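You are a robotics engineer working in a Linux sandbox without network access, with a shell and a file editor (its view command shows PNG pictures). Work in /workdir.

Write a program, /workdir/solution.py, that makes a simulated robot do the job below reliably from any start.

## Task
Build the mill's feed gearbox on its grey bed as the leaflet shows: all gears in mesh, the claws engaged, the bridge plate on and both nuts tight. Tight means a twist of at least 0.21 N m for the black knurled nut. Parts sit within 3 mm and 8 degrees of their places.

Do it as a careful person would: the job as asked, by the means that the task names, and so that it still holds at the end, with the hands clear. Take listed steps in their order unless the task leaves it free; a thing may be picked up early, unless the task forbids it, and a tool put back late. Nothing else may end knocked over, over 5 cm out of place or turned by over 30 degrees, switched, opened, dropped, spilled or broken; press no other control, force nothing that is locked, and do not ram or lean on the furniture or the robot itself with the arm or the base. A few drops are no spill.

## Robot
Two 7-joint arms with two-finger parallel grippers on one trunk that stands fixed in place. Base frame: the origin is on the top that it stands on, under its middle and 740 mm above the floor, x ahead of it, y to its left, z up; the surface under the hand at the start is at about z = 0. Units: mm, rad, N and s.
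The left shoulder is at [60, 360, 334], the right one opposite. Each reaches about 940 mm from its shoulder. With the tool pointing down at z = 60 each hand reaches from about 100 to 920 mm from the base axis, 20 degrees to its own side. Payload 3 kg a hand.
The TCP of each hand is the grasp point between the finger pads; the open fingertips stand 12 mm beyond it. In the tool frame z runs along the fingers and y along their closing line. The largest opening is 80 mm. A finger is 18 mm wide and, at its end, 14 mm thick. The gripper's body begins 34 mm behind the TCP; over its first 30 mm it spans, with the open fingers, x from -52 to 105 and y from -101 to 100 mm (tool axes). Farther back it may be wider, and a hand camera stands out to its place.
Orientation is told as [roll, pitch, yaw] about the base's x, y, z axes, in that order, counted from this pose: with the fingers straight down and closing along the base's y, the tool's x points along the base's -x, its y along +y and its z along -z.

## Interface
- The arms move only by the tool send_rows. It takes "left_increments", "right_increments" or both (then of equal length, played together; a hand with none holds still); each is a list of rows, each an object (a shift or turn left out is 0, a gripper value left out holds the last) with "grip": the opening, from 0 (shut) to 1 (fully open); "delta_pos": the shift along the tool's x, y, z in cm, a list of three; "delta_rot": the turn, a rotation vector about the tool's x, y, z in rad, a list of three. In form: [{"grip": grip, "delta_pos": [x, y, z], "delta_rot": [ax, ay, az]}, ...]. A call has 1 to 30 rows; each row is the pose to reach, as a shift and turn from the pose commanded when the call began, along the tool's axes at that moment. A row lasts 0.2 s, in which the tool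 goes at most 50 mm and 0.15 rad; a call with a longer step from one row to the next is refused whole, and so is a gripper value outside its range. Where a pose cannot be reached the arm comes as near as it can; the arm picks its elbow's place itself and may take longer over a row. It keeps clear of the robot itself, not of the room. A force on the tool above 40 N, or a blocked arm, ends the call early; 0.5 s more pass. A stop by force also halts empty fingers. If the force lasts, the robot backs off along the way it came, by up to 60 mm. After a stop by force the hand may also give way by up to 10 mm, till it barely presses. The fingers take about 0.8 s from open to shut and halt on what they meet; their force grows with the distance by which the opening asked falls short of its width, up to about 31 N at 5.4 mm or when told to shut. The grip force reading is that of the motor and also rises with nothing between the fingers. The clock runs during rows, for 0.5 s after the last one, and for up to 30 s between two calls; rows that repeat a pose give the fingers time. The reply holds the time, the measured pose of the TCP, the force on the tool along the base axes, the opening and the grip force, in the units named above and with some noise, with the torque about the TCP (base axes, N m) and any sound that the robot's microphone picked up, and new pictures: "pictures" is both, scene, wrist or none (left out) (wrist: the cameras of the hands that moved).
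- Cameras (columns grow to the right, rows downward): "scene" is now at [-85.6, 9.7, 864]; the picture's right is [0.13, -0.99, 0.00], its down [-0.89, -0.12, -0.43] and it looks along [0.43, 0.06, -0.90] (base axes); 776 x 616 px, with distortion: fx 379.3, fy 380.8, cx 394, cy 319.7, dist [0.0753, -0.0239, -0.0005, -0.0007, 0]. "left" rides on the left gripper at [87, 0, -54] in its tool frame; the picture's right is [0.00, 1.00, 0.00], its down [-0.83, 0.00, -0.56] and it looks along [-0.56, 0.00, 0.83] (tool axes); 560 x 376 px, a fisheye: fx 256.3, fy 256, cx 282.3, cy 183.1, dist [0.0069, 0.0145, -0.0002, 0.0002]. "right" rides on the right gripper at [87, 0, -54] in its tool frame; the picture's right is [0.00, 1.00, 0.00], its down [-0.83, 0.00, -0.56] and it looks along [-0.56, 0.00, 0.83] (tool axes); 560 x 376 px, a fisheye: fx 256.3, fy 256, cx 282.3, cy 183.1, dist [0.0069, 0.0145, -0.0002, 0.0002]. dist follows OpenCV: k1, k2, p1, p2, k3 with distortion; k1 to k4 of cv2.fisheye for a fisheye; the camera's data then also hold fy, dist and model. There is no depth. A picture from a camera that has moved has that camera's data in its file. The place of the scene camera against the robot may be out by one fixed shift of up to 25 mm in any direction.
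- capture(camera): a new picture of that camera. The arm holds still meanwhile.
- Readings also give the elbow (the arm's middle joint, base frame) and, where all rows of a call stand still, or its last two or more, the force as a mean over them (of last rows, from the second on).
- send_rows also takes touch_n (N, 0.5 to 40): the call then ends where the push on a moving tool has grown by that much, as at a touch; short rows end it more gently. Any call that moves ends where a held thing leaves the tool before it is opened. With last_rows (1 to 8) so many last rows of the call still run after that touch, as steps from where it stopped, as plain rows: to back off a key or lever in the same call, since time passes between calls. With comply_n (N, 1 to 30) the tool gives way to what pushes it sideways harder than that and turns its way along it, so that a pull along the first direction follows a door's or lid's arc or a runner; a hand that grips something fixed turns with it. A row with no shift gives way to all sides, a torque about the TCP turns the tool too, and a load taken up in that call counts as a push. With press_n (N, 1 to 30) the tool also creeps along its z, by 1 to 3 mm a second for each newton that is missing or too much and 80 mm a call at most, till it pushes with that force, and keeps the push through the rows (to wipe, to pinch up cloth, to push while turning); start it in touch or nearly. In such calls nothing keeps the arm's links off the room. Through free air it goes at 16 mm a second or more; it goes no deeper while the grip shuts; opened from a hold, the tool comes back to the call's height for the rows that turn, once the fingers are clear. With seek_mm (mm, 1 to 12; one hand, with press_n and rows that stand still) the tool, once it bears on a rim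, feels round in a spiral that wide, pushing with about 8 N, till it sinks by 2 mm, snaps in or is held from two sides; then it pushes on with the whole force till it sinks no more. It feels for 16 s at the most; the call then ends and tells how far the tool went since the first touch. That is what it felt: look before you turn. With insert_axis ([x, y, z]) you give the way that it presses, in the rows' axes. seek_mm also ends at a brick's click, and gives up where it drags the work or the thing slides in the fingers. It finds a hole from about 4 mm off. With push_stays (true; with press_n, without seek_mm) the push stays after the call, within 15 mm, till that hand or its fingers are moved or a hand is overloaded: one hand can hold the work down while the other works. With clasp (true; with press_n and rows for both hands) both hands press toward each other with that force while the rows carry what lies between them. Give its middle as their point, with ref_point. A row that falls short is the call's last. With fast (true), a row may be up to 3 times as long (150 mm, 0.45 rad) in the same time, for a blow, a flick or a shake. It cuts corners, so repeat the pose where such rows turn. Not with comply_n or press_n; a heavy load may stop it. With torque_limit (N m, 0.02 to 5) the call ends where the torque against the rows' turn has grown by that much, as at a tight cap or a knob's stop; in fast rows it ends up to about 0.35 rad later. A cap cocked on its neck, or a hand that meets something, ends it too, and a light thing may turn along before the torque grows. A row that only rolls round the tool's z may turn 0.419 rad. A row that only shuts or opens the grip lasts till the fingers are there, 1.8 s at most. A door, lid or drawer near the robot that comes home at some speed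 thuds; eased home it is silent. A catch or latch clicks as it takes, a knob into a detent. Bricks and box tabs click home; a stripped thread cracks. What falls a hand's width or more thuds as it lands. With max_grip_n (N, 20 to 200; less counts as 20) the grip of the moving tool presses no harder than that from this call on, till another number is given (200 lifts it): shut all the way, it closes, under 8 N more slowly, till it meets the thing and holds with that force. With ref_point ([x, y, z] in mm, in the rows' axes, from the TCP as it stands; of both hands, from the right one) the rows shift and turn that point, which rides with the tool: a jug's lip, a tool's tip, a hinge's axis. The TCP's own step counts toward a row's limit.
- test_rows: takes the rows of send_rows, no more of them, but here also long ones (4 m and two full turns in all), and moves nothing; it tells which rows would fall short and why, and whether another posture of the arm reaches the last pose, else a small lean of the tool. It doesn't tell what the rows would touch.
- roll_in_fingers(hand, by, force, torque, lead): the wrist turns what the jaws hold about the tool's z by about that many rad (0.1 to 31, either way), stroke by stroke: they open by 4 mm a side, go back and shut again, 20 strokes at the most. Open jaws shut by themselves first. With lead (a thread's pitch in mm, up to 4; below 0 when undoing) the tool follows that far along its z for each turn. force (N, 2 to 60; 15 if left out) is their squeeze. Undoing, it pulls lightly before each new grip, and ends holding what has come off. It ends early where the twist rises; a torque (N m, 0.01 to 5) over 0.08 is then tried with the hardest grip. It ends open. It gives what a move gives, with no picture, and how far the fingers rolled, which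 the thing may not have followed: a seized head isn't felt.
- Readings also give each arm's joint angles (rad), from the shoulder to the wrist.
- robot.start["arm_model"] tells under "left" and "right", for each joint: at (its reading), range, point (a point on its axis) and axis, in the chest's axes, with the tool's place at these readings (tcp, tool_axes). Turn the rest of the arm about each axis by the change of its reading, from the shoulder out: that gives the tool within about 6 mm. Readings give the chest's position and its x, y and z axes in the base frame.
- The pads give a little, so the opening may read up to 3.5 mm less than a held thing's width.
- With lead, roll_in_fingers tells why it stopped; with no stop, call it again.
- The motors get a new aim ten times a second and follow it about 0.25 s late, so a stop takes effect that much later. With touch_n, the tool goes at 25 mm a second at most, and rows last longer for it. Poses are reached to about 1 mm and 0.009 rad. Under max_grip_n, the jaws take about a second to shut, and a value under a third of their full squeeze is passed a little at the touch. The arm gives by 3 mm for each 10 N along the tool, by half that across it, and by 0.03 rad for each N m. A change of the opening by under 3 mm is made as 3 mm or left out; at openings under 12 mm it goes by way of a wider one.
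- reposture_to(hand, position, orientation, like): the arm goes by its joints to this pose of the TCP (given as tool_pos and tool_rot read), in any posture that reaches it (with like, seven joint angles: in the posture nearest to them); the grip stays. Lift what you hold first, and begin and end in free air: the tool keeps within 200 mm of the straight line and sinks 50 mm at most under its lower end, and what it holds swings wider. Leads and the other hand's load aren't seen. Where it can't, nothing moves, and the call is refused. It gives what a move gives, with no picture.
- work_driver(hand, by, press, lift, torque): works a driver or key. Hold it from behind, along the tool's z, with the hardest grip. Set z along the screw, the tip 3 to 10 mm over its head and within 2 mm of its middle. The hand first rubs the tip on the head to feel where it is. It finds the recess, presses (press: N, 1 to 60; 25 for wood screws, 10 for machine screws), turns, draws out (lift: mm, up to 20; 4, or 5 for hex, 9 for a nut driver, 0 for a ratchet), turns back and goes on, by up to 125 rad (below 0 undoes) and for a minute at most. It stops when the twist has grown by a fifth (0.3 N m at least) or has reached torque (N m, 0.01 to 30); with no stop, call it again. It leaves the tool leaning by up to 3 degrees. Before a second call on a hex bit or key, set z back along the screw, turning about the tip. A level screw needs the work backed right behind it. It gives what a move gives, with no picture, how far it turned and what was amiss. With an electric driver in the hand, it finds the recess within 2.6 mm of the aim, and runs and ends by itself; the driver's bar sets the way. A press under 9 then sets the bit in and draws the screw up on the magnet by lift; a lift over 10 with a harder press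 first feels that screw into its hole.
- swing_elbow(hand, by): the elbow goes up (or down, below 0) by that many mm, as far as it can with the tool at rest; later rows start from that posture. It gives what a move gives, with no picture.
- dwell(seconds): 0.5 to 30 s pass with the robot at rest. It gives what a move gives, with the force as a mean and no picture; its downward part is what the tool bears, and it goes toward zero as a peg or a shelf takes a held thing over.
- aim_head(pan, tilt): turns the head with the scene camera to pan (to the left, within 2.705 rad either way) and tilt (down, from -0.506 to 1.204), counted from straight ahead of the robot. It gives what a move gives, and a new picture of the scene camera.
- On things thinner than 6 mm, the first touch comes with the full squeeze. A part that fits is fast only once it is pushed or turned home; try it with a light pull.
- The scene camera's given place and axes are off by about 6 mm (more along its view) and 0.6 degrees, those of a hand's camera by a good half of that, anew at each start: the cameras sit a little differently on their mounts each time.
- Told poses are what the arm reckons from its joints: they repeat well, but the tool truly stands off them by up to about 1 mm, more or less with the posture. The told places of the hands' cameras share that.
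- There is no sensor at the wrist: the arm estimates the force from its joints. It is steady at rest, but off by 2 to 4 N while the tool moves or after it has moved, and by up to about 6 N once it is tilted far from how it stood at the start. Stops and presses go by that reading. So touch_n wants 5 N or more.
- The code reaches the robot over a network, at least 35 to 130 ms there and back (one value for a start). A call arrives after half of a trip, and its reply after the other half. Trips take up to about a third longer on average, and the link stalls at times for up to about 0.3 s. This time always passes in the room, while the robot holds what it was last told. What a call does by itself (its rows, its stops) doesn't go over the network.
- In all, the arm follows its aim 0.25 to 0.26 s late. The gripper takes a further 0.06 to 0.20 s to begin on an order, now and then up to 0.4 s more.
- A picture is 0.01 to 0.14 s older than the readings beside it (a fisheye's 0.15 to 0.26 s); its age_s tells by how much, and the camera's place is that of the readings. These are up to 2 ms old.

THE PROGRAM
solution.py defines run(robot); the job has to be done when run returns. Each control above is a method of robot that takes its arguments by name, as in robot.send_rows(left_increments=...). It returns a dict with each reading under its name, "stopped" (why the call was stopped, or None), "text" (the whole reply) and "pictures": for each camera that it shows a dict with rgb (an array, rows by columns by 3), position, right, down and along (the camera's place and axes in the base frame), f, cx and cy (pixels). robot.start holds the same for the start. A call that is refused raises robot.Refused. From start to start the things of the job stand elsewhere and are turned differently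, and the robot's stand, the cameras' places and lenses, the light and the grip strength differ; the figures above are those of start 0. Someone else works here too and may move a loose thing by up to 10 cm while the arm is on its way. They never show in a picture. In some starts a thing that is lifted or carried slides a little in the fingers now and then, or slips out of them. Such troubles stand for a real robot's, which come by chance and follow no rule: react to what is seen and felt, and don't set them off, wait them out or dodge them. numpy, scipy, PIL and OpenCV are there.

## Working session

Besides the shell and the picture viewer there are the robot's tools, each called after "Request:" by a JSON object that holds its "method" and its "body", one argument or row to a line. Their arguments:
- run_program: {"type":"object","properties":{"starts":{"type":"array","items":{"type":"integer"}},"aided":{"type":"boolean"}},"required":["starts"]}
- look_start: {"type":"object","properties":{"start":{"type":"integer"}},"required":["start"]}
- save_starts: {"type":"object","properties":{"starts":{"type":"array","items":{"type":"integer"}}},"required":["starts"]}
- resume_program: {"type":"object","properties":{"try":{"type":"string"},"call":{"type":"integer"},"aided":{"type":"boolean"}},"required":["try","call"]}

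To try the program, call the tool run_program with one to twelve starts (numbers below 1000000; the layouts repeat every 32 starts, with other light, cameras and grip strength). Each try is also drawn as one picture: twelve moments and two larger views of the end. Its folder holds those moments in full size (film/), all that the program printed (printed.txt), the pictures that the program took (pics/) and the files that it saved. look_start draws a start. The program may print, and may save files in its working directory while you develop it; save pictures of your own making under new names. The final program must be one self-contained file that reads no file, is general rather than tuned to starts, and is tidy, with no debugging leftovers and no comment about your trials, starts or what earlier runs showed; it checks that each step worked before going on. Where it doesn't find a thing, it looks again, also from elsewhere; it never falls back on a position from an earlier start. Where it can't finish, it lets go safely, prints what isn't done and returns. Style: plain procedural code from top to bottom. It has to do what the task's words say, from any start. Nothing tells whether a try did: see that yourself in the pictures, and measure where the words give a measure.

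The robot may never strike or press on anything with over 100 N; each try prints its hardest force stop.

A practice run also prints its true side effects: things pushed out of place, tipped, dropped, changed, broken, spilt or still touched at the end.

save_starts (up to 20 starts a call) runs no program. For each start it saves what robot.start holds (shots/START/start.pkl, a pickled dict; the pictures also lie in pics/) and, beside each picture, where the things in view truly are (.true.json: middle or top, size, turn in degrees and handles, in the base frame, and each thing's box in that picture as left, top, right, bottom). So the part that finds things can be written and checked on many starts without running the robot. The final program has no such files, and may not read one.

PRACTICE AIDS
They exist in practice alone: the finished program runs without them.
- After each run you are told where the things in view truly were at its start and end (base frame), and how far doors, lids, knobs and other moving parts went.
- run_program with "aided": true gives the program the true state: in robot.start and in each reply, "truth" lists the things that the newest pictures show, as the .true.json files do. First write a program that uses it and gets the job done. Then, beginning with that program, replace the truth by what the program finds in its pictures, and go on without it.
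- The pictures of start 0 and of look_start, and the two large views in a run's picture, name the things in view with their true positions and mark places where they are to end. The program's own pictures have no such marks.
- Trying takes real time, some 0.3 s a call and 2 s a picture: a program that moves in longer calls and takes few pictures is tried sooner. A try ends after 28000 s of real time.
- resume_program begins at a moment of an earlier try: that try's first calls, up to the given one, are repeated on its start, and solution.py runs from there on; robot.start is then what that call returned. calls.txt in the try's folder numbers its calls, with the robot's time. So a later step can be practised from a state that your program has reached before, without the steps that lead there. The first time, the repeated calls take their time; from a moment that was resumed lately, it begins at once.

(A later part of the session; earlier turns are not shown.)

Request:
{"method": "run_program", "body": {
  "starts": [124,140,114,116,117,125,126,127,101,104,111,132],
  "aided": true
}}

```text
start 124: the program crashed; ended at 380 s after 260 calls; force stops 0; side effects: none; picture: runs/044_start124/film.png
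truly, at the start (base frame, mm): steel axle middle [140.0, 161.0, 44.0], turned -70.0 degrees; flanged bush middle [187.0, -128.0, 24.0], turned 115.0 degrees; steel axle middle [153.0, 123.0, 44.0], turned -70.0 degrees; flanged bush middle [326.0, 168.0, 24.0], turned 57.0 degrees; steel axle middle [167.0, 86.0, 44.0], turned -70.0 degrees; flanged bush middle [70.0, 250.0, 24.0], turned 163.0 degrees; black gear middle [237.0, -260.0, 21.0], turned 113.0 degrees; steel gear middle [91.0, -227.0, 12.0], turned 151.0 degrees; brass gear middle [316.0, -320.0, 12.0], turned -79.0 degrees; short spacer middle [474.0, -373.0, 12.0], turned -118.0 degrees; cream gear middle [419.0, -216.0, 9.0], turned 41.0 degrees; blue pillar middle [444.0, 136.0, 24.0], turned -126.0 degrees; blue pillar middle [460.0, 34.0, 24.0], turned 40.0 degrees; bridge plate middle [335.0, -81.0, 5.0], turned -91.0 degrees; black knurled nut middle [408.0, 49.0, 9.0], turned 176.0 degrees; black knurled nut middle [394.0, -349.0, 9.0], turned 28.0 degrees
truly, at the end (base frame, mm): steel axle middle [137.0, 159.0, 44.0], turned -76.0 degrees; flanged bush middle [187.0, -128.0, 24.0], turned 115.0 degrees; steel axle middle [148.0, 120.0, 44.0], turned -77.0 degrees; flanged bush middle [326.0, 168.0, 24.0], turned 57.0 degrees; steel axle middle [201.0, 87.0, 5.0], turned -17.0 degrees; flanged bush middle [70.0, 250.0, 24.0], turned 163.0 degrees; black gear middle [237.0, -260.0, 21.0], turned 113.0 degrees; steel gear middle [301.0, 277.0, 12.0], turned 22.0 degrees; brass gear middle [316.0, -320.0, 12.0], turned -79.0 degrees; short spacer middle [474.0, -373.0, 12.0], turned -118.0 degrees; cream gear middle [419.0, -216.0, 9.0], turned 41.0 degrees; blue pillar middle [444.0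, 136.0, 24.0], turned -126.0 degrees; blue pillar middle [460.0, 34.0, 24.0], turned 40.0 degrees; bridge plate middle [360.0, 219.0, 7.0], turned 30.0 degrees; black knurled nut middle [408.0, 49.0, 9.0], turned 176.0 degrees; black knurled nut middle [394.0, -349.0, 9.0], turned 28.0 degrees
Traceback (most recent call last):
  File "solution.py", line 1762, in run
    if not any(fetch(to_do[0], loose_parts(to_do[0][0])) for _ in range(30)):
           ~~~^^^^^^^^^^^^^^^^^^^^^^^^^^^^^^^^^^^^^^^^^^^^^^^^^^^^^^^^^^^^^^
  File "solution.py", line 1762, in <genexpr>
    if not any(fetch(to_do[0], loose_parts(to_do[0][0])) for _ in range(30)):
               ~~~~~^^^^^^^^^^^^^^^^^^^^^^^^^^^^^^^^^^^^
  File "solution.py", line 1676, in fetch
    plan = best_plan(step, astray) or best_plan(step, parts)
           ~~~~~~~~~^^^^^^^^^^^^^^
  File "solution.py", line 1282, in best_plan
    for grip in grips_for(thing, tilt):
                ~~~~~~~~~^^^^^^^^^^^^^
  File "solution.py", line 1251, in grips_for
    grips = (lying_grips if is_lying(thing) else upturned_grips if thing['lean'] else standing_grips)(thing, tilt)
  File "solution.py", line 1224, in lying_grips
    holds = [(width, along, spin, askew, tilt, flat) for width, across, along, spin in sides + ends * (lean == flat)
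                                                                                               ~~~~~^~~~~~~~~~~~~~~~
TypeError: can't multiply sequence by non-int of type 'numpy.bool'

start 140: the program ran to its end; ended at 578 s after 404 calls; force stops 0; side effects: none; picture: runs/044_start140/film.png
truly, at the start (base frame, mm): steel axle middle [263.0, 579.0, 44.0], turned -104.0 degrees; flanged bush middle [93.0, 543.0, 24.0], turned -107.0 degrees; steel axle middle [253.0, 540.0, 44.0], turned -104.0 degrees; flanged bush middle [458.0, 340.0, 24.0], turned 85.0 degrees; steel axle middle [243.0, 501.0, 44.0], turned -104.0 degrees; flanged bush middle [348.0, 641.0, 24.0], turned 150.0 degrees; black gear middle [397.0, -75.0, 21.0], turned -34.0 degrees; steel gear middle [276.0, 10.0, 12.0], turned 14.0 degrees; short spacer middle [184.0, 290.0, 12.0], turned 140.0 degrees; cream gear middle [388.0, 18.0, 9.0], turned 17.0 degrees; blue pillar middle [214.0, 377.0, 24.0], turned 112.0 degrees; blue pillar middle [341.0, 460.0, 24.0], turned 9.0 degrees; bridge plate middle [392.0, 287.0, 5.0], turned 91.0 degrees; black knurled nut middle [432.0, 485.0, 9.0], turned -70.0 degrees; black knurled nut middle [177.0, 60.0, 9.0], turned 3.0 degrees; gearbox leaflet middle [607.0, 188.0, 133.0], turned -91.0 degrees
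truly, at the end (base frame, mm): steel axle middle [267.0, 310.0, 43.0], turned 169.0 degrees; flanged bush middle [267.0, 205.0, 44.0], turned 178.0 degrees; steel axle middle [267.0, 257.0, 43.0], turned 146.0 degrees; flanged bush middle [266.0, 310.0, 44.0], turned -171.0 degrees; steel axle middle [267.0, 205.0, 43.0], turned -147.0 degrees; flanged bush middle [267.0, 257.0, 44.0], turned 119.0 degrees; black gear middle [266.0, 310.0, 45.0], turned 37.0 degrees; steel gear middle [267.0, 258.0, 36.0], turned 29.0 degrees; brass gear middle [44.0, 106.0, 12.0], turned 71.0 degrees; short spacer middle [184.0, 290.0, 12.0], turned 140.0 degrees; cream gear middle [388.0, 18.0, 9.0], turned 17.0 degrees; blue pillar middle [214.0, 377.0, 24.0], turned 112.0 degrees; blue pillar middle [341.0, 460.0, 24.0], turned 9.0 degrees; bridge plate middle [392.0, 287.0, 5.0], turned 91.0 degrees; black knurled nut middle [432.0, 485.0, 9.0], turned -70.0 degrees; black knurled nut middle [177.0, 60.0, 9.0], turned 3.0 degrees
Stopped: no way to take the spacer. Not done: spacer, brass gear, cream gear, pillar, pillar, plate, nut, nut.

start 114: the program ran to its end; ended at 1493 s after 956 calls; force stops 0; side effects: none; picture: runs/044_start114/film.png
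truly, at the start (base frame, mm): steel axle middle [217.0, 289.0, 44.0], turned -87.0 degrees; flanged bush middle [240.0, 360.0, 24.0], turned 153.0 degrees; steel axle middle [219.0, 249.0, 44.0], turned -87.0 degrees; flanged bush middle [405.0, 180.0, 24.0], turned 164.0 degrees; steel axle middle [221.0, 209.0, 44.0], turned -87.0 degrees; flanged bush middle [82.0, 198.0, 24.0], turned 127.0 degrees; black gear middle [157.0, -80.0, 21.0], turned 44.0 degrees; steel gear middle [288.0, -166.0, 12.0], turned 145.0 degrees; brass gear middle [68.0, -150.0, 12.0], turned -81.0 degrees; short spacer middle [460.0, 154.0, 12.0], turned -126.0 degrees; cream gear middle [426.0, -133.0, 9.0], turned -177.0 degrees; blue pillar middle [359.0, 281.0, 24.0], turned 147.0 degrees; blue pillar middle [359.0, 362.0, 24.0], turned 15.0 degrees; bridge plate middle [348.0, 97.0, 5.0], turned 95.0 degrees; black knurled nut middle [280.0, 444.0, 9.0], turned -49.0 degrees; black knurled nut middle [400.0, -281.0, 9.0], turned -149.0 degrees
truly, at the end (base frame, mm): steel gear middle [267.0, 58.0, 36.0], turned -173.0 degrees; brass gear middle [267.0, 58.0, 54.0], turned -72.0 degrees; cream gear middle [267.0, 5.0, 56.0], turned -171.0 degrees; blue pillar middle [267.0, -57.0, 44.0], turned 30.0 degrees; bridge plate middle [267.0, 50.0, 72.0], turned -90.0 degrees; black knurled nut middle [267.0, -58.0, 86.0], turned 156.0 degrees; axle stand middle [219.0, 248.0, 10.0], turned -87.0 degrees; gearbox leaflet middle [633.0, 66.0, 133.0], turned -88.0 degrees; graduated dial middle [252.0, -400.0, 10.0], turned -90.0 degrees
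The gearbox is built.

start 116: the program ran to its end; ended at 1448 s after 939 calls; force stops 0; side effects: none; picture: runs/044_start116/film.png
truly, at the start (base frame, mm): steel axle middle [180.0, 139.0, 44.0], turned -113.0 degrees; flanged bush middle [505.0, 47.0, 24.0], turned 134.0 degrees; steel axle middle [165.0, 102.0, 44.0], turned -113.0 degrees; flanged bush middle [149.0, 250.0, 24.0], turned -150.0 degrees; steel axle middle [149.0, 65.0, 44.0], turned -113.0 degrees; flanged bush middle [378.0, 167.0, 24.0], turned 178.0 degrees; black gear middle [313.0, -318.0, 21.0], turned 160.0 degrees; steel gear middle [433.0, -328.0, 12.0], turned 3.0 degrees; brass gear middle [193.0, -336.0, 12.0], turned 136.0 degrees; short spacer middle [466.0, -121.0, 12.0], turned -127.0 degrees; cream gear middle [124.0, -66.0, 9.0], turned 121.0 degrees; blue pillar middle [380.0, 275.0, 24.0], turned -98.0 degrees; blue pillar middle [313.0, 232.0, 24.0], turned -6.0 degrees; bridge plate middle [349.0, -109.0, 5.0], turned -95.0 degrees; black knurled nut middle [411.0, 222.0, 9.0], turned 15.0 degrees; black knurled nut middle [479.0, -31.0, 9.0], turned 0.0 degrees
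truly, at the end (base frame, mm): black gear middle [267.0, 11.0, 45.0], turned 88.0 degrees; steel gear middle [267.0, -42.0, 36.0], turned 119.0 degrees; brass gear middle [267.0, -42.0, 54.0], turned 129.0 degrees; cream gear middle [266.0, -95.0, 56.0], turned -144.0 degrees; blue pillar middle [267.0, 57.0, 44.0], turned -128.0 degrees; blue pillar middle [267.0, -158.0, 44.0], turned -96.0 degrees; bridge plate middle [267.0, -50.0, 72.0], turned -90.0 degrees; black knurled nut middle [267.0, 57.0, 86.0], turned 28.0 degrees; black knurled nut middle [267.0, -157.0, 86.0], turned -79.0 degrees; axle stand middle [164.0, 101.0, 10.0], turned -113.0 degrees; gearbox leaflet middle [638.0, -31.0, 133.0], turned -91.0 degrees; graduated dial middle [252.0, -500.0, 10.0], turned -90.0 degrees
The gearbox is built.

start 117: the program ran to its end; ended at 1467 s after 935 calls; force stops 0; side effects: none; picture: runs/044_start117/film.png
truly, at the start (base frame, mm): steel axle middle [247.0, 811.0, 44.0], turned -87.0 degrees; flanged bush middle [161.0, 703.0, 24.0], turned 12.0 degrees; steel axle middle [249.0, 771.0, 44.0], turned -87.0 degrees; flanged bush middle [127.0, 630.0, 24.0], turned -63.0 degrees; steel axle middle [251.0, 731.0, 44.0], turned -87.0 degrees; flanged bush middle [331.0, 738.0, 24.0], turned -64.0 degrees; steel gear middle [189.0, 290.0, 12.0], turned 164.0 degrees; brass gear middle [103.0, 468.0, 12.0], turned 163.0 degrees; short spacer middle [355.0, 197.0, 12.0], turned -129.0 degrees; cream gear middle [469.0, 521.0, 9.0], turned -89.0 degrees; blue pillar middle [475.0, 594.0, 24.0], turned -55.0 degrees; blue pillar middle [43.0, 745.0, 24.0], turned -152.0 degrees; bridge plate middle [363.0, 540.0, 5.0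], turned -103.0 degrees; black knurled nut middle [210.0, 607.0, 9.0], turned 53.0 degrees; black knurled nut middle [404.0, 745.0, 9.0], turned 58.0 degrees; axle stand middle [249.0, 771.0, 10.0], turned -87.0 degrees
truly, at the end (base frame, mm): flanged bush middle [267.0, 610.0, 44.0], turned 87.0 degrees; black gear middle [267.0, 610.0, 45.0], turned -57.0 degrees; steel gear middle [267.0, 558.0, 36.0], turned 74.0 degrees; brass gear middle [267.0, 558.0, 54.0], turned 83.0 degrees; blue pillar middle [267.0, 657.0, 44.0], turned -152.0 degrees; bridge plate middle [267.0, 551.0, 72.0], turned -90.0 degrees; black knurled nut middle [267.0, 442.0, 86.0], turned 76.0 degrees; gearbox leaflet middle [633.0, 573.0, 133.0], turned -89.0 degrees; axle stand middle [248.0, 770.0, 10.0], turned -87.0 degrees
The gearbox is built.

start 125: the program ran to its end; ended at 1364 s after 923 calls; force stops 0; side effects: none; picture: runs/044_start125/film.png
truly, at the start (base frame, mm): steel axle middle [358.0, 115.0, 44.0], turned -93.0 degrees; flanged bush middle [150.0, -5.0, 24.0], turned -62.0 degrees; steel axle middle [356.0, 75.0, 44.0], turned -93.0 degrees; flanged bush middle [236.0, 265.0, 24.0], turned 107.0 degrees; steel axle middle [354.0, 35.0, 44.0], turned -93.0 degrees; flanged bush middle [195.0, -57.0, 24.0], turned -145.0 degrees; black gear middle [544.0, -307.0, 21.0], turned 18.0 degrees; steel gear middle [368.0, -243.0, 12.0], turned 47.0 degrees; brass gear middle [362.0, -94.0, 12.0], turned 24.0 degrees; short spacer middle [175.0, -112.0, 12.0], turned -96.0 degrees; cream gear middle [303.0, -365.0, 9.0], turned 120.0 degrees; blue pillar middle [139.0, 245.0, 24.0], turned 57.0 degrees; blue pillar middle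 [239.0, 123.0, 24.0], turned 20.0 degrees; bridge plate middle [446.0, 21.0, 5.0], turned 85.0 degrees; black knurled nut middle [505.0, 211.0, 9.0], turned -147.0 degrees; black knurled nut middle [142.0, -194.0, 9.0], turned -98.0 degrees
truly, at the end (base frame, mm): flanged bush middle [267.0, -95.0, 44.0], turned 37.0 degrees; black gear middle [267.0, 10.0, 45.0], turned 49.0 degrees; steel gear middle [267.0, -42.0, 36.0], turned 46.0 degrees; brass gear middle [267.0, -42.0, 54.0], turned -80.0 degrees; short spacer middle [267.0, -95.0, 36.0], turned -166.0 degrees; cream gear middle [268.0, -95.0, 56.0], turned -163.0 degrees; blue pillar middle [267.0, -158.0, 44.0], turned 42.0 degrees; blue pillar middle [267.0, 58.0, 44.0], turned 20.0 degrees; bridge plate middle [267.0, -50.0, 72.0], turned -90.0 degrees; black knurled nut middle [267.0, 58.0, 86.0], turned -162.0 degrees; black knurled nut middle [267.0, -157.0, 86.0], turned -39.0 degrees; axle stand middle [355.0, 76.0, 10.0], turned -93.0 degrees; gearbox leaflet middle [631.0, -50.0, 133.0], turned -90.0 degrees; graduated dial middle [252.0, -500.0, 10.0], turned -90.0 degrees
The gearbox is built.

start 126: the program ran to its end; ended at 1305 s after 817 calls; force stops 0; side effects: none; picture: runs/044_start126/film.png
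truly, at the start (base frame, mm): steel axle middle [254.0, 228.0, 44.0], turned -89.0 degrees; flanged bush middle [314.0, 249.0, 24.0], turned 131.0 degrees; steel axle middle [255.0, 188.0, 44.0], turned -89.0 degrees; flanged bush middle [323.0, -107.0, 24.0], turned -91.0 degrees; steel axle middle [256.0, 148.0, 44.0], turned -89.0 degrees; flanged bush middle [189.0, -125.0, 24.0], turned -66.0 degrees; black gear middle [127.0, -29.0, 21.0], turned 59.0 degrees; steel gear middle [456.0, -274.0, 12.0], turned 175.0 degrees; brass gear middle [363.0, -398.0, 12.0], turned -173.0 degrees; short spacer middle [64.0, -201.0, 12.0], turned 87.0 degrees; cream gear middle [532.0, -384.0, 9.0], turned 93.0 degrees; blue pillar middle [239.0, 73.0, 24.0], turned -2.0 degrees; blue pillar middle [394.0, 253.0, 24.0], turned 53.0 degrees; bridge plate middle [433.0, -15.0, 5.0], turned -118.0 degrees; black knurled nut middle [327.0, 101.0, 9.0], turned -68.0 degrees; black knurled nut middle [293.0, -452.0, 9.0], turned -27.0 degrees
truly, at the end (base frame, mm): flanged bush middle [267.0, -145.0, 44.0], turned 14.0 degrees; black gear middle [267.0, -39.0, 45.0], turned -35.0 degrees; steel gear middle [268.0, -93.0, 36.0], turned -141.0 degrees; brass gear middle [267.0, -92.0, 54.0], turned -8.0 degrees; short spacer middle [267.0, -145.0, 36.0], turned -62.0 degrees; cream gear middle [267.0, -144.0, 56.0], turned 108.0 degrees; blue pillar middle [267.0, -208.0, 44.0], turned -32.0 degrees; blue pillar middle [267.0, 7.0, 44.0], turned 23.0 degrees; bridge plate middle [267.0, -99.0, 72.0], turned -90.0 degrees; black knurled nut middle [267.0, 8.0, 86.0], turned -69.0 degrees; black knurled nut middle [267.0, -207.0, 86.0], turned -32.0 degrees; gearbox leaflet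 middle [635.0, -41.0, 133.0], turned -92.0 degrees; graduated dial middle [252.0, -550.0, 10.0], turned -90.0 degrees; black collar middle [242.0, -640.0, 6.0], turned -90.0 degrees
The gearbox is built.

start 127: the program ran to its end; ended at 1344 s after 930 calls; force stops 0; side effects: none; picture: runs/044_start127/film.png
truly, at the start (base frame, mm): steel axle middle [290.0, 416.0, 44.0], turned -76.0 degrees; flanged bush middle [405.0, 319.0, 24.0], turned 15.0 degrees; steel axle middle [300.0, 377.0, 44.0], turned -76.0 degrees; flanged bush middle [108.0, 206.0, 24.0], turned -103.0 degrees; steel axle middle [310.0, 339.0, 44.0], turned -76.0 degrees; flanged bush middle [193.0, 266.0, 24.0], turned -25.0 degrees; black gear middle [175.0, 181.0, 21.0], turned 29.0 degrees; steel gear middle [349.0, -158.0, 12.0], turned 30.0 degrees; brass gear middle [95.0, -41.0, 12.0], turned 175.0 degrees; short spacer middle [367.0, -26.0, 12.0], turned -167.0 degrees; cream gear middle [458.0, -39.0, 9.0], turned -88.0 degrees; blue pillar middle [462.0, 348.0, 24.0], turned 113.0 degrees; blue pillar middle [484.0, 101.0, 24.0], turned -28.0 degrees; bridge plate middle [386.0, 145.0, 5.0], turned -91.0 degrees; black knurled nut middle [327.0, 252.0, 9.0], turned -177.0 degrees; black knurled nut middle [158.0, 110.0, 9.0], turned 164.0 degrees
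truly, at the end (base frame, mm): steel axle middle [267.0, 105.0, 43.0], turned -91.0 degrees; flanged bush middle [267.0, 157.0, 44.0], turned 45.0 degrees; steel axle middle [267.0, 157.0, 43.0], turned -137.0 degrees; flanged bush middle [267.0, 105.0, 44.0], turned -28.0 degrees; steel axle middle [267.0, 210.0, 43.0], turned -76.0 degrees; flanged bush middle [267.0, 210.0, 44.0], turned -26.0 degrees; black gear middle [267.0, 211.0, 45.0], turned 146.0 degrees; steel gear middle [267.0, 158.0, 36.0], turned 76.0 degrees; brass gear middle [267.0, 158.0, 54.0], turned 78.0 degrees; short spacer middle [267.0, 105.0, 36.0], turned -166.0 degrees; cream gear middle [267.0, 106.0, 56.0], turned -14.0 degrees; blue pillar middle [267.0, 42.0, 44.0], turned 68.0 degrees; blue pillar middle [267.0, 258.0, 44.0], turned 77.0 degrees; bridge plate middle [267.0, 150.0, 72.0], turned -90.0 degrees; black knurled nut middle [267.0, 43.0, 86.0], turned -134.0 degrees; black knurled nut middle [267.0, 258.0, 86.0], turned -19.0 degrees
The gearbox is built.

start 101: the program ran to its end; ended at 1519 s after 1058 calls; force stops 0; side effects: none; picture: runs/044_start101/film.png
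truly, at the start (base frame, mm): steel axle middle [291.0, 241.0, 44.0], turned -113.0 degrees; flanged bush middle [504.0, 44.0, 24.0], turned -7.0 degrees; steel axle middle [275.0, 204.0, 44.0], turned -113.0 degrees; flanged bush middle [406.0, 245.0, 24.0], turned 73.0 degrees; steel axle middle [260.0, 167.0, 44.0], turned -113.0 degrees; flanged bush middle [368.0, 381.0, 24.0], turned 87.0 degrees; black gear middle [417.0, -129.0, 21.0], turned -88.0 degrees; steel gear middle [168.0, -223.0, 12.0], turned -153.0 degrees; brass gear middle [196.0, -340.0, 12.0], turned -21.0 degrees; short spacer middle [517.0, -331.0, 12.0], turned -153.0 degrees; cream gear middle [316.0, -363.0, 9.0], turned -74.0 degrees; blue pillar middle [89.0, -22.0, 24.0], turned -93.0 degrees; blue pillar middle [143.0, 197.0, 24.0], turned -84.0 degrees; bridge plate middle [341.0, -51.0, 5.0], turned -89.0 degrees; black knurled nut middle [301.0, -248.0, 9.0], turned -93.0 degrees; black knurled nut middle [184.0, 9.0, 9.0], turned -93.0 degrees
truly, at the end (base frame, mm): flanged bush middle [267.0, 10.0, 44.0], turned 42.0 degrees; flanged bush middle [267.0, -95.0, 44.0], turned 28.0 degrees; black gear middle [267.0, 11.0, 45.0], turned -91.0 degrees; steel gear middle [267.0, -42.0, 36.0], turned -63.0 degrees; brass gear middle [267.0, -42.0, 54.0], turned 58.0 degrees; short spacer middle [267.0, -95.0, 36.0], turned -107.0 degrees; cream gear middle [267.0, -95.0, 56.0], turned -59.0 degrees; blue pillar middle [267.0, 58.0, 44.0], turned 14.0 degrees; blue pillar middle [267.0, -158.0, 44.0], turned 50.0 degrees; bridge plate middle [267.0, -50.0, 72.0], turned -90.0 degrees; black knurled nut middle [267.0, 57.0, 86.0], turned -35.0 degrees; black knurled nut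 middle [267.0, -158.0, 86.0], turned -179.0 degrees; gearbox leaflet middle [636.0, -84.0, 133.0], turned -91.0 degrees; graduated dial middle [252.0, -500.0, 10.0], turned -90.0 degrees
The gearbox is built.

start 104: the program ran to its end; ended at 1361 s after 879 calls; force stops 0; side effects: none; picture: runs/044_start104/film.png
truly, at the start (base frame, mm): steel axle middle [245.0, 212.0, 44.0], turned -74.0 degrees; flanged bush middle [407.0, 309.0, 24.0], turned 87.0 degrees; steel axle middle [256.0, 173.0, 44.0], turned -74.0 degrees; flanged bush middle [344.0, -40.0, 24.0], turned 12.0 degrees; steel axle middle [267.0, 135.0, 44.0], turned -74.0 degrees; flanged bush middle [348.0, 39.0, 24.0], turned -84.0 degrees; black gear middle [205.0, -295.0, 21.0], turned 140.0 degrees; steel gear middle [468.0, -334.0, 12.0], turned -59.0 degrees; brass gear middle [310.0, -295.0, 12.0], turned 65.0 degrees; short spacer middle [207.0, 12.0, 12.0], turned 64.0 degrees; cream gear middle [443.0, -211.0, 9.0], turned -52.0 degrees; blue pillar middle [111.0, 93.0, 24.0], turned -34.0 degrees; blue pillar middle [426.0, 195.0, 24.0], turned 22.0 degrees; bridge plate middle [429.0, -13.0, 5.0], turned -101.0 degrees; black knurled nut middle [95.0, 9.0, 9.0], turned 117.0 degrees; black knurled nut middle [142.0, -92.0, 9.0], turned 92.0 degrees
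truly, at the end (base frame, mm): black gear middle [267.0, 10.0, 45.0], turned 50.0 degrees; steel gear middle [267.0, -43.0, 36.0], turned 46.0 degrees; brass gear middle [267.0, -43.0, 54.0], turned 35.0 degrees; cream gear middle [267.0, -95.0, 56.0], turned -27.0 degrees; blue pillar middle [267.0, -158.0, 44.0], turned -34.0 degrees; blue pillar middle [267.0, 57.0, 44.0], turned 7.0 degrees; bridge plate middle [267.0, -50.0, 72.0], turned -90.0 degrees; black knurled nut middle [267.0, -157.0, 86.0], turned -123.0 degrees; black knurled nut middle [267.0, 58.0, 86.0], turned 162.0 degrees; gearbox leaflet middle [634.0, -39.0, 133.0], turned -87.0 degrees; axle stand middle [256.0, 172.0, 10.0], turned -74.0 degrees; graduated dial middle [252.0, -500.0, 10.0], turned -90.0 degrees
The gearbox is built.

start 111: the program ran to its end; ended at 1328 s after 824 calls; force stops 0; side effects: none; picture: runs/044_start111/film.png
truly, at the start (base frame, mm): steel axle middle [239.0, 295.0, 44.0], turned -95.0 degrees; flanged bush middle [302.0, 293.0, 24.0], turned -47.0 degrees; steel axle middle [235.0, 255.0, 44.0], turned -95.0 degrees; flanged bush middle [135.0, 255.0, 24.0], turned 64.0 degrees; steel axle middle [232.0, 215.0, 44.0], turned -95.0 degrees; flanged bush middle [387.0, 371.0, 24.0], turned 110.0 degrees; black gear middle [475.0, 5.0, 21.0], turned -35.0 degrees; steel gear middle [173.0, 91.0, 12.0], turned 105.0 degrees; brass gear middle [267.0, -366.0, 12.0], turned 134.0 degrees; short spacer middle [422.0, -79.0, 12.0], turned 14.0 degrees; cream gear middle [159.0, -172.0, 9.0], turned -44.0 degrees; blue pillar middle [462.0, 169.0, 24.0], turned 149.0 degrees; blue pillar middle [406.0, 35.0, 24.0], turned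 57.0 degrees; bridge plate middle [470.0, 251.0, 5.0], turned 0.0 degrees; black knurled nut middle [402.0, 146.0, 9.0], turned 157.0 degrees; black knurled nut middle [392.0, -173.0, 9.0], turned -139.0 degrees
truly, at the end (base frame, mm): black gear middle [267.0, 61.0, 45.0], turned -112.0 degrees; steel gear middle [267.0, 7.0, 35.0], turned -129.0 degrees; brass gear middle [267.0, 7.0, 59.0], turned 77.0 degrees; cream gear middle [267.0, -45.0, 56.0], turned -14.0 degrees; blue pillar middle [267.0, 107.0, 44.0], turned 74.0 degrees; blue pillar middle [267.0, -108.0, 44.0], turned 87.0 degrees; bridge plate middle [266.0, 1.0, 75.0], turned -90.0 degrees; black knurled nut middle [267.0, -107.0, 92.0], turned -4.0 degrees; black knurled nut middle [267.0, 108.0, 86.0], turned 27.0 degrees; gearbox leaflet middle [631.0, 0.0, 133.0], turned -90.0 degrees; graduated dial middle [252.0, -450.0, 10.0], turned -90.0 degrees
The gearbox is built.

start 132: the program ran to its end; ended at 1340 s after 804 calls; force stops 0; side effects: none; picture: runs/044_start132/film.png
truly, at the start (base frame, mm): steel axle middle [183.0, 246.0, 44.0], turned -79.0 degrees; flanged bush middle [420.0, 184.0, 24.0], turned 118.0 degrees; steel axle middle [191.0, 207.0, 44.0], turned -79.0 degrees; flanged bush middle [258.0, 154.0, 24.0], turned -72.0 degrees; steel axle middle [198.0, 168.0, 44.0], turned -79.0 degrees; flanged bush middle [431.0, -178.0, 24.0], turned 34.0 degrees; black gear middle [231.0, -307.0, 21.0], turned 16.0 degrees; steel gear middle [324.0, -283.0, 12.0], turned 37.0 degrees; brass gear middle [456.0, -259.0, 12.0], turned -166.0 degrees; short spacer middle [412.0, -434.0, 12.0], turned 166.0 degrees; cream gear middle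 [78.0, -182.0, 9.0], turned 93.0 degrees; blue pillar middle [433.0, 124.0, 24.0], turned -81.0 degrees; blue pillar middle [492.0, 161.0, 24.0], turned 50.0 degrees; bridge plate middle [340.0, -57.0, 5.0], turned -92.0 degrees; black knurled nut middle [346.0, 176.0, 9.0], turned 113.0 degrees; black knurled nut middle [138.0, -52.0, 9.0], turned -129.0 degrees
truly, at the end (base frame, mm): flanged bush middle [267.0, -95.0, 44.0], turned -147.0 degrees; black gear middle [267.0, 11.0, 45.0], turned -115.0 degrees; steel gear middle [267.0, -43.0, 35.0], turned 64.0 degrees; brass gear middle [267.0, -42.0, 59.0], turned -123.0 degrees; short spacer middle [267.0, -95.0, 36.0], turned 152.0 degrees; cream gear middle [266.0, -94.0, 56.0], turned -57.0 degrees; blue pillar middle [267.0, 58.0, 44.0], turned -66.0 degrees; blue pillar middle [267.0, -157.0, 44.0], turned 2.0 degrees; bridge plate middle [266.0, -49.0, 75.0], turned -90.0 degrees; black knurled nut middle [267.0, 58.0, 86.0], turned -66.0 degrees; black knurled nut middle [267.0, -157.0, 92.0], turned 97.0 degrees; gearbox leaflet middle [640.0, -80.0, 133.0], turned -92.0 degrees; graduated dial middle [252.0, -500.0, 10.0], turned -90.0 degrees
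The gearbox is built.
```

```bash
cd /workdir && for s in 111 132; do echo == $s; awk '/^\(.brass gear/{p=1} /SAVE step10/{p=0} p' runs/044_start$s/log.txt | grep -v "try lean" | sed 's/  */ /g' | cut -c1-170; awk '/SAVE step13/{p=1} p' runs/044_start$s/log.txt | grep -v -E "try lean|stroke" | sed 's/  */ /g' | cut -c1-150 | head -40; done
```

```text
== 111
('brass gear', 0.0, 42.0) left (0.0, 0.0, 0.0, 38.0, 0) [ 268. -365.09 0. ] lean 0.00 cost 4.9 True t 509.6
 way not clear [145.1 852.8 380.1] [ 355.16 -365.03 194.92] [ 99. 99. 99. 99. 99. 99. 99. 99. 99. 18. -11. -30. -30. -27. -26. -17. -4. -27. -15. -7. 20. 46. 99. 99. 99.]
 way not clear [131.4 774.1 280.2] [ 355.16 -365.03 194.92] [ 99. 99. 99. 99. 99. 99. 99. 99. 99. 48. 14. -14. -25. -25. -24. -18. -22. -25. -22. -4. 10. 45. 99. 99. 99.]
 way not clear [131.5 774.3 280.1] [ 355.16 -365.03 194.92] [ 99. 99. 99. 99. 99. 99. 99. 99. 99. 48. 14. -14. -24. -25. -23. -17. -22. -25. -21. -4. 10. 45. 99. 99. 99.]
 test_rows left [ 268. -365.09 30. ] row 1, 2 (row 1: the arm would meet the other arm; short by 46.0 mm and 0.052 rad; another posture of the arm 
 test_rows left [ 268. -365.09 30. ] row 1, 2 (row 1: the arm would meet the other arm; short by 46.0 mm and 0.052 rad; another posture of the arm 
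 refused left [ 354.9 -364.7 195.3] [ 355.05 -365.09 195. ] [ 1.15 0.95 0.07 0.95 -0.06 1.24 -2.09] [ 1.2 0.95 -0.04 0.96 0.03 1.24 -1.6 ] it found no way there; nothing 
 refused left [238.1 -29. 279.7] [ 355.05 -365.09 195. ] [ 1.29 -0.3 -0.14 2.53 -0.06 0.9 -2.12] [ 1.2 0.95 -0.04 0.96 0.03 1.24 -1.6 ] it found no way there; nothing mov
 refused left [238. -28.6 279.7] [ 355.05 -365.09 195. ] [ 1.26 -0.3 -0.12 2.54 -0.04 0.9 -0.01] [ 1.2 0.95 -0.04 0.96 0.03 1.24 -1.6 ] it found no way there; nothing mov
 refused left [237.9 -28.7 279.7] [ 355.05 -365.09 195. ] [ 1.26 -0.3 -0.12 2.54 -0.04 0.9 -0.02] [ 1.2 0.95 -0.04 0.96 0.03 1.24 -1.6 ] it found no way there; nothing mo
 refused left [238. -28.8 279.9] [ 355.05 -365.09 195. ] [ 1.25 -0.29 -0.11 2.53 -0.04 0.91 -1.6 ] [ 1.2 0.95 -0.04 0.96 0.03 1.24 -1.6 ] it found no way there; nothing m
 test_rows left [ 268. -365.09 30. ] row 1, 2 (row 1: the arm would meet the other arm; short by 46.0 mm and 0.052 rad; another posture of the arm 
('brass gear', 0.0, 42.0) left (-0.35, 0.0, 0.0, 38.0, 11) [ 268. -365.09 0. ] lean 0.00 cost 22.5 True t 542.7
 fit brass gear [ 267.8 -364.79 0. ] moved [-0.2 0.3 0. ] 0.00 score 0.84 truth 1.5
 grip left width 24.0 [0.2 0.39 0.34]
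 down [ 0.36 -0.25 50.4 ] stopped in row 4 ( [1.6, -1.6, 1.9]
 SEEK [270.89 12.11 45.81] 591.2 None
 down [ 0.17 0.26 46. ] stopped in row 4 ( [3.0, -4.6, 0.1]
 down [ 0.19 -0.74 46.1 ] stopped in row 3 ( [0.6, -8.1, -0.4]
 down [ 0.07 0.6 49. ] stopped in row 3 ( [1.8, -2.2, 0.8]
 down [ 0.29 -0.2 48.8 ] stopped in row 4 ( [1.3, -3.7, 1.6]
 down [-1.19 -0.07 48.8 ] stopped in row 4 ( [-3.3, -1.5, 1.5]
 down [ 0.56 -0.7 49.6 ] stopped in row 4 ( [1.9, -9.3, -1.0]
SAVE step13 t 735.4
('plate', -7.5, 68.0) left (0.0, 3.141592653589793, 0.0, 44.0, 0) [462. 250.91 0. ] lean 0.00 cost 2.7 True t 735.4
 plate holes [ 60. 7.5 -45. -107.5] [14.9 0.73 0. ]
 plate holes [ 60. 7.5 -45. 107.5] [0.6 0.69 0. ]
('plate', -7.5, 68.0) left (0.0, 3.141592653589793, 0.0, 44.0, 0) [470.05 250.54 0. ] lean 0.00 cost 2.1 True t 746.7
 plate holes [ 60. 7.5 -45. -107.5] [0.4 0.04 0. ]
 grip left width 29.7 [ 0.25 0.3 -0.3 ]
 down [-0.11 0.12 70.7 ] stopped in row 3 ( [0.5, -1.7, 1.6]
 STOP send_rows stopped in row 5 (left hand): it sank and bears again, or is held from two sides; the commanded pose is now the measured one [array([ 
 SEEK [267.07 -1.17 70.5 ] 782.8 stopped in row 5 (left hand): it sank and bears again, or is held from two sides; the commanded pose is now the measu
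 down [ 0.2 0.2 70.6] stopped in row 3 ( [2.7, -1.4, -1.9]
 down [-0. 0.03 70.6 ] stopped in row 3 ( [0.6, 1.4, -1.1]
 down [-0.09 0.23 70.7 ] stopped in row 4 ( [2.4, -2.2, -2.3]
 down [ 0.32 -0.05 71. ] stopped in row 4 ( [1.5, -1.6, -0.8]
 down [-0.1 -0.17 70.7 ] stopped in row 4 ( [1.2, -2.6, -0.8]
SAVE step14 t 811.0
('nut', 100.0, 78.0) right (0.0, 0.0, 0.0, 43.0, 0) [ 392. -173.09 0. ] lean 0.00 cost 2.5 True t 811.0
 fit nut [ 391.3 -173.49 0. ] moved [-0.7 -0.4 0. ] 0.00 score 0.83 truth 0.9
 grip right width 29.2 [0. 0.19 0.2 ]
 down [ 0.19 0.52 85.5 ] stopped in row 6 ( [0.9, -0.8, 1.0]
 pull True [0. 0. 0.] [-0.6, 0.9, -0.6]
 tighten 4 [28.6, 28.6, 28.6, 28.6, 28.6, 28.6, 28.6, 28.6, 28.6, 28.6, 28.6, 29.2, 29.4, 29.4, 29.2, 28.6, 28.6, 29.2, 29.4, 29.4, 29.2, 28.6, 28.6, 
 turned 36.0 4
SAVE step15 t 1068.0
('nut', -115.0, 78.0) left (0.0, 0.0, 0.0, 43.0, 0) [402. 144.91 0. ] lean 0.00 cost 2.6 True t 1068.0
 fit nut [402.7 146.11 0. ] moved [0.7 1.2 0. ] 0.00 score 0.84 truth 0.7
 grip left width 28.9 [0. 0.29 0. ]
 down [ 0.19 0.45 85.4 ] stopped in row 6 ( [2.6, -0.7, 1.6]
 pull True [0. 0. 0.1] [4.8, -0.7, 1.6]
 tighten 5 [29.7, 29.7, 29.4, 28.9, 28.9, 29.4, 29.7, 29.7, 29.4, 28.9, 28.9, 29.4, 29.4, 29.7, 29.4, 28.9, 28.9, 29.2, 29.4, 29.7, 29.4, 28.9, 28.9, 
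 turned 36.0 5
SAVE step16 t 1325.5
== 132
('brass gear', 0.0, 42.0) right (0.0, 0.0, 0.0, 58.0, 0) [ 456. -260.63 0. ] lean 0.00 cost 1.5 True t 535.3
 fit brass gear [ 454.4 -259.33 0. ] moved [-1.6 1.3 0. ] 0.00 score 0.81 truth 1.6
 grip right width 43.7 [-0. 0.63 0.2 ]
 down [ 0.15 -0.05 48.6 ] stopped in row 4 ( [-1.6, -1.8, -0.8]
 SEEK [266.85 -39.81 44.2 ] 586.2 None
 down [-0.08 0.19 44.2 ] stopped in row 3 ( [-2.0, -4.9, 3.4]
 SEEK [263.23 -47.37 44.3 ] 604.9 None
 down [ 0.64 0.84 43.9 ] stopped in row 3 ( [2.0, 2.0, 1.0]
SAVE step13 t 761.6
('plate', -7.5, 68.0) right (0.0, 0.0, 0.0, 44.0, 0) [420.1 -2.8 0. ] lean 0.00 cost 2.6 True t 761.6
 plate holes [ 60. 7.5 -45. 107.5] [0.13 0.2 0. ]
 grip right width 30.0 [ 0.56 0.19 -0.5 ]
 down [ 0.21 0.05 70.8 ] stopped in row 4 ( [0.6, -0.2, 1.1]
 STOP send_rows stopped in row 5 (right hand): it sank and bears again, or is held from two sides; the commanded pose is now the measured one [array([
 SEEK [266.27 -49.84 70.8 ] 800.1 stopped in row 5 (right hand): it sank and bears again, or is held from two sides; the commanded pose is now the mea
 down [-0.1 0.5 70.3] stopped in row 3 ( [-0.5, -0.9, -1.4]
 down [-0.24 -0.5 70.7 ] stopped in row 4 ( [-1.2, 0.2, 0.1]
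 down [-0.04 0.38 70.7 ] stopped in row 4 ( [0.3, -0.4, -0.4]
 down [ 0.03 -0.41 70.7 ] stopped in row 4 ( [-0.1, -1.1, -0.5]
 down [-0.07 -0.14 70.2 ] stopped in row 3 ( [-1.0, -0.2, -0.1]
SAVE step14 t 828.6
('nut', 100.0, 78.0) left (0.0, 0.0, 0.0, 43.0, 0) [346. 175.37 0. ] lean 0.00 cost 2.5 True t 828.6
 fit nut [346.2 176.67 0. ] moved [0.2 1.3 0. ] 0.00 score 0.81 truth 0.7
 grip left width 29.3 [ 0.4 -0.57 0.3 ]
 down [ 0.17 -0.18 85.3 ] stopped in row 6 ( [-1.6, 0.7, 0.2]
 pull True [0. 0. 0.] [-3.9, -0.5, -2.1]
 tighten 5 [28.8, 28.8, 28.8, 29.3, 29.5, 29.5, 29.3, 28.8, 28.8, 29.3, 29.5, 29.5, 29.3, 28.8, 28.8, 29.3, 29.5, 29.5, 29.3, 28.8, 28.8, 29.3, 29.5, 
 turned 36.0 5
SAVE step15 t 1085.4
('nut', -115.0, 78.0) left (0.0, 0.0, 0.0, 43.0, 0) [138. -52.63 0. ] lean 0.00 cost 3.5 True t 1085.4
 fit nut [139.3 -52.23 0. ] moved [1.3 0.4 0. ] 0.00 score 0.81 truth 1.3
 grip left width 29.3 [-0.3 -0.47 0.1 ]
 down [-0.15 -0.44 85.4 ] stopped in row 6 ( [0.0, -0.1, 1.4]
 pull True [0. 0. 0.] [-0.8, 1.7, 1.0]
 tighten 5 [28.8, 29.3, 29.5, 29.8, 29.5, 29.3, 28.8, 29.3, 29.5, 29.8, 29.5, 29.3, 28.8, 28.8, 29.0, 29.3, 29.5, 29.8, 29.8, 29.5, 29.0, 28.8, 28.8, 
 turned 36.0 5
SAVE step16 t 1338.0
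```

```bash
cd /workdir && grep -v -E "try lean|stock" runs/044_start140/log.txt | sed 's/  */ /g; s/np.float64//g' | cut -c1-150 | awk '{k=$1$2; if(k==last && k=="noposture") n++; else {if(n)print "  ..+"n; n=0; print}; last=k}' | head -70; grep -v -E "try lean|stock" runs/044_start124/log.txt | sed 's/  */ /g; s/np.float64//g' | cut -c1-170 | tail -45
```

```text
bed 0.7401241660118103 [267. 243. 0.] 1.5707963267948966
mount left 14 [-1.34 -1.49 0.47] [2.25 3.24 3.59] [266.78 257.88] 1.5711 px [0.12 0.22 0.35]
studs left [5.705687388777733, 2.405824792571366]
mount right 24 [-1.4 1.45 0.21] [-4.02 -2.58 6.05] [266.29 257.93] 1.5705 px [0.11 0.32 0.69]
studs right [8.180198475718498, 3.0415725894272327]
SAVE survey t 157.7
later spacer [184. 289.88 0. ] None
('spacer', -52.5, 24.0) left (0.7, 0.0, 0.0, 38.0, -18) [184. 289.88 0. ] lean 0.00 cost 30.3 True t 157.7
 no posture left [184.42 289.15 28.98] -1.05
  ..+2
later spacer [184. 289.88 0. ] None
('spacer', -52.5, 24.0) left (0.95, 0.0, 0.0, 38.0, -20) [184. 289.88 0. ] lean 0.00 cost 49.7 True t 176.0
 no posture left [184. 285.35 28.3 ] -1.57
later spacer [184. 289.88 0. ] None
('spacer', -52.5, 24.0) left (0.85, 0.0, 0.0, 38.0, -20) [184. 289.88 0. ] lean 0.00 cost 69.8 True t 176.0
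 no posture left [184. 286.8 28.68] -1.57
later spacer [184. 289.88 0. ] None
DRAG spacer [184. 289.88 0. ] left ('drag', 0.0, 0.7, 0.0) cost 21.7 t 176.0
 no posture left [184.42 289.15 37.98] -1.05
  ..+2
later spacer [184. 289.88 0. ] None
DRAG spacer [184. 289.88 0. ] left ('drag', 0.0, 0.7, (8.3)) cost 13.8 t 176.0
 fit spacer [185.2 294.28 0. ] moved [1.2 4.4 0. ] 0.00 score 0.21 truth 4.4
 CANDIDATE spacer [184. 289.88 0. ] 1.00 [184. 289.68 11.5 ] lean 0.00 yaw 0.00 truly [([184.0, 290.0, 12.0], 0)]
later spacer [184. 289.68 0. ] None
later pillar [214. 377.88 0. ] None
('pillar', -115.0, 20.0) right (-0.35, 0.0, 0.0, 34.0, 18) [214. 377.88 0. ] lean 0.00 cost 40.0 True t 226.9
 no posture right [214. 377.88 53.36] -3.04
  ..+1
later pillar [214. 377.88 0. ] None
('axle', 52.5, 5.0) left (0.35, 0.0, 0.0, 24.0, -22) [262.76 578.91 6. ] lean 0.00 cost 11.8 True t 246.0
 fit axle [262.46 579.31 6. ] moved [-0.3 0.4 0. ] 0.00 score 0.57 truth 0.6
 grip left width 9.4 [0.64 0.29 0.04]
 down [ 0.27 -0.29 4.9 ] stopped in row 15 [-0.8, 0.0, 2.0]
SAVE step1 t 280.8
('axle', 0.0, 5.0) left (0.35, 0.0, 0.0, 24.0, -22) [254. 539.88 6. ] lean 0.00 cost 6.0 True t 280.8
 fit axle [253. 540.58 6. ] moved [-1. 0.7 0. ] 0.00 score 0.61 truth 0.6
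 grip left width 9.4 [ 0.3 0.22 -0.16]
 down [ 0.66 -0.54 4.8 ] stopped in row 15 [0.1, -0.2, 1.3]
SAVE step2 t 314.8
('axle', -52.5, 5.0) left (0.35, 0.0, 0.0, 24.0, -22) [245.24 500.85 6. ] lean 0.00 cost 7.6 True t 314.8
 fit axle [243.04 501.45 6. ] moved [-2.2 0.6 0. ] 0.00 score 0.65 truth 0.5
 grip left width 9.4 [-0.04 -0.65 0.24]
 down [ 0.57 -0.18 5.1 ] stopped in row 15 [-2.6, -0.3, 2.9]
SAVE step3 t 346.0
('bush', 52.5, 20.0) right (0.2, 0.0, 0.0, 30.0, -9) [458. 339.88 0. ] lean 0.00 cost 10.5 True t 346.0
 way not clear [ 520.7 -554.6 379.9] [458.08 340.01 194.83] [ 99. 99. 99. 99. 44. 21. 3. -14. -24. -14. -19. -20. -20. -20. -16. -19. -20. -5. 0. 14. 
 way not clear [ 446.8 -523.2 280.2] [458.08 340.01 194.83] [ 99. 99. 99. 99. 99. 63. 50. 25. 8. -4. -17. -22. -19. -22. -27. -22. -11. -4. 2. 12. 26.
 way not clear [ 447. -523.3 279.9] [458.08 340.01 194.83] [ 99. 99. 99. 99. 99. 63. 50. 25. 8. -4. -17. -22. -19. -22. -27. -22. -11. -4. 2. 12. 26. 
 fit bush [457.4 340.48 0. ] moved [-0.6 0.6 0. ] 0.00 score 0.95 truth 0.8
 grip right width 15.4 [ 0.2 -0.58 0.75]
 test_rows right [266.35 310.37 64.3 ] row 1, 2 (row 1: the arm would meet the other arm; short by 56.0 mm and 0.07 rad; another posture of the arm r
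 no posture right [266.36 310.48 64.3 ] 0.79
  ..+1
 down [-0.33 0.18 19.7 ] [0.6, 0.9, 0.8]
SAVE step4 t 402.9
('bush', 0.0, 20.0) left (0.2, 0.0, 0.0, 30.0, -9) [348. 641.88 0. ] lean 0.00 cost 11.4 True t 402.9
 way not clear [350.6 310.3 194.7] [ 520.55 -554.77 379.7 ] [99. 99. 99. 99. 62. 51. 39. 36. 29. 23. 20. 15. 12. 6. 10. 7. 15. 15. 27. 37. 47. 60. 99.
 way not clear [145.5 852.4 380.2] [347.88 641.86 194.78] [99. 99. 99. 99. 99. 99. 99. 99. 99. 99. 99. 99. 16. 9. 12. 17. 22. 29. 22. 20. 99. 99. 99. 
 way not clear [131.9 773.3 280.6] [347.88 641.86 194.78] [41. 43. 47. 43. 39. 36. 36. 35. 33. 30. 25. 20. 14. 11. 8. 5. 3. 12. 21. 99. 99. 99. 99. 99
 way not clear [131.9 773.5 280.4] [347.88 641.86 194.78] [42. 43. 47. 43. 39. 36. 36. 35. 33. 30. 25. 20. 14. 11. 8. 5. 3. 12. 20. 99. 99. 99. 99. 99
 fit bush [347.4 641.48 0. ] moved [-0.6 -0.4 0. ] 0.00 score 0.93 truth 0.8
 grip left width 15.5 [ 0.5 -0.38 -0.15]
 down [-0.02 -0.07 19.8 ] stopped in row 9 ( [-0.4, -0.1, 2.4]
SAVE step5 t 449.5
('bush', -52.5, 20.0) left (0.55, 0.0, 0.0, 30.0, -23) [ 94. 541.88 0. ] lean 0.00 cost 8.4 True t 449.5
 fit bush [ 93.2 542.98 0. ] moved [-0.8 1.1 0. ] 0.00 score 0.92 truth 0.2
 grip left width 15.5 [-0.5 0.22 -0.33]
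 down [ 0.24 -0.23 20.2 ] stopped in row 9 ( [-2.1, -1.0, 2.2]
SAVE step6 t 489.9
later bush [ 70. 249.43 0. ] None
later steel gear [ 96. -224.57 0. ] 67.30803136177754
('steel gear', 0.0, 24.0) right (0.85, 0.0, 0.0, 88.0, -10) [ 96. -224.57 0. ] lean 0.00 cost 12.8 True t 138.3
 fit steel gear [ 91.4 -228.17 0. ] moved [-4.6 -3.6 0. ] 0.00 score 0.54 truth 1.2
 grip right width 73.8 [0.09 0.11 0.22]
 down [0.27 0.24 0.61] stopped in row 6 ( [1.0, 2.2, -1.4]
 put down steel gear [300.27 277.53 0. ] yaw 0.00 lean 0.00 cost 19.0 z 0.0
later plate [334. -80.57 0. ] None
DRAG plate [334. -80.57 0. ] left ('drag', (0.0), 0.0, 0.0) cost 4.1 t 190.0
 way not clear [341.4 274.8 195.3] [ 145.1 -852.54 379.77] [ 99. 99. 99. 45. 20. -2. -15. -11. -12. -24. -17. -21. -13. -2. 12. 45. 99. 99. 99. 99. 99. 99. 99. 99. 99.]
 way not clear [145.1 852.9 380.1] [334.09 -80.44 194.72] [99. 99. 99. 99. 99. 99. 99. 99. 99. 39. 14. 4. 30. 25. 43. 47. 22. 35. 37. 57. 65. 99. 99. 99. 99.]
 way not clear [131.3 774.5 280.1] [334.09 -80.44 194.72] [99. 99. 99. 99. 99. 99. 99. 99. 99. 44. 11. 3. 36. 70. 99. 99. 36. 39. 50. 62. 72. 99. 99. 99. 99.]
 way not clear [131.4 774.7 280. ] [334.09 -80.44 194.72] [99. 99. 99. 99. 99. 99. 99. 99. 99. 44. 11. 3. 35. 69. 99. 99. 36. 39. 50. 61. 72. 99. 99. 99. 99.]
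 plate holes [ 60. 7.5 -45. -107.5] [0.03 0.81 0. ]
 on top [-0.07 -0.03 0.1 ] [0.4, 1.5, 0.5] shift [30. 0. 0.]
 dragged [28.93 -0.53 0.2 ] [-2.8, 0.1, 4.6] [([353.0, -81.0, 5.0], 0)]
 test_rows left [ 204.03 -197.31 260. ] row 1 (row 1: the arm would meet the other arm; short by 50.0 mm and 0.07 rad; no clear posture reaches the la
 PLATE 0.8206881880760193 [353.8 -81.2 0. ] 1.55 [([354.0, -81.0, 5.0], 0)]
later plate [353.8 -81.2 0. ] None
('plate', -7.5, 68.0) right (0.0, 0.0, 0.0, 44.0, 0) [353.8 -81.2 0. ] lean 0.00 cost 6.2 True t 256.2
 way not clear [ 306.7 -196.6 260.4] [145.05 852.92 379.64] [ 99. 99. 99. 99. 79. 42. 19. 3. -7. -11. -11. -2. 3. 16. 31. 57. 99. 99. 99. 99. 99. 99. 99. 99. 99.]
 gone bush [326. 167.43 0. ] 0.22 -> 0.48 [332. 97.43 0. ] err 0.6
 MOVED bush err 70.8
 plate holes [ 60. 7.5 -45. 107.5] [0.08 0.3 0. ]
 grip right width 29.8 [-0.22 -0.15 0.1 ]
 down [0.51 0.69 3. ] stopped in row 8 ( [-1.4, 0.4, -1.2]
 put down plate [360.51 217.99 0. ] yaw 3.67 lean 0.00 cost 13.8 z 0.0
('axle', 52.5, 5.0) right (0.0, 0.0, 0.0, 24.0, 0) [168.93 83.58 6. ] lean 0.00 cost 1.0 True t 301.8
 gone steel gear [300.27 277.53 0. ] 0.18 -> 0.22 [266.27 189.53 0. ] err 0.9
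 gone bush [332. 97.43 0. ] -0.00 -> 0.59 [324. 165.43 0. ] err 70.8
 MOVED bush err 3.3
 fit axle [166.83 85.98 6. ] moved [-2.1 2.4 0. ] 0.00 score 0.78 truth 0.2
 grip right width 9.2 [-0.03 -0.28 -0.2 ]
 STOP send_rows stopped in row 3 (right hand): the held thing left the tool; the commanded pose is now the measured one [array([167. , 85.7, 164.5]), array([145.4, 852.7,
DROPPED axle [166.93 86.07 101.7 ] 320.8 stopped in row 3 (right hand): the held thing left the tool; the commanded pose is now the measured one
 CANDIDATE axle [166.93 86.07 0. ] 0.15 [155.53 79.67 38. ] lean 0.00 yaw 0.00 truly [([165.0, 82.0, 44.0], 7)]
 CANDIDATE axle [166.93 86.07 0. ] 0.66 [162.14 78.78 44. ] lean 0.00 yaw 0.00 truly [([165.0, 82.0, 44.0], 7)]
('axle', 52.5, 5.0) right (0.0, 0.0, 0.0, 24.0, 0) [162.14 78.78 6. ] lean 0.00 cost 1.0 True t 341.3
 gone steel gear [300.27 277.53 0. ] 0.17 -> 0.20 [266.27 189.53 0. ] err 0.9
 fit axle [162.14 78.58 6. ] moved [ 0. -0.2 0. ] 0.00 score 0.51 truth 4.5
 grip right width 9.2 [0.06 0.02 0.5 ]
 STOP send_rows stopped in row 3 (right hand): the held thing left the tool; the commanded pose is now the measured one [array([162.2, 78.8, 164.5]), array([145.4, 852.7,
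DROPPED axle [162.24 78.99 101. ] 361.1 stopped in row 3 (right hand): the held thing left the tool; the commanded pose is now the measured one
 CANDIDATE axle [162.24 78.99 0. ] 0.34 [142.64 88.89 25. ] lean 1.57 yaw 1.87 truly [([148.0, 120.0, 44.0], 0), ([201.0, 87.0, 5.0], 90)]
 CANDIDATE axle [162.24 78.99 0. ] 0.66 [196.68 66.45 24.99] lean 0.46 yaw 1.06 truly [([148.0, 120.0, 44.0], 0), ([201.0, 87.0, 5.0], 90)]
```

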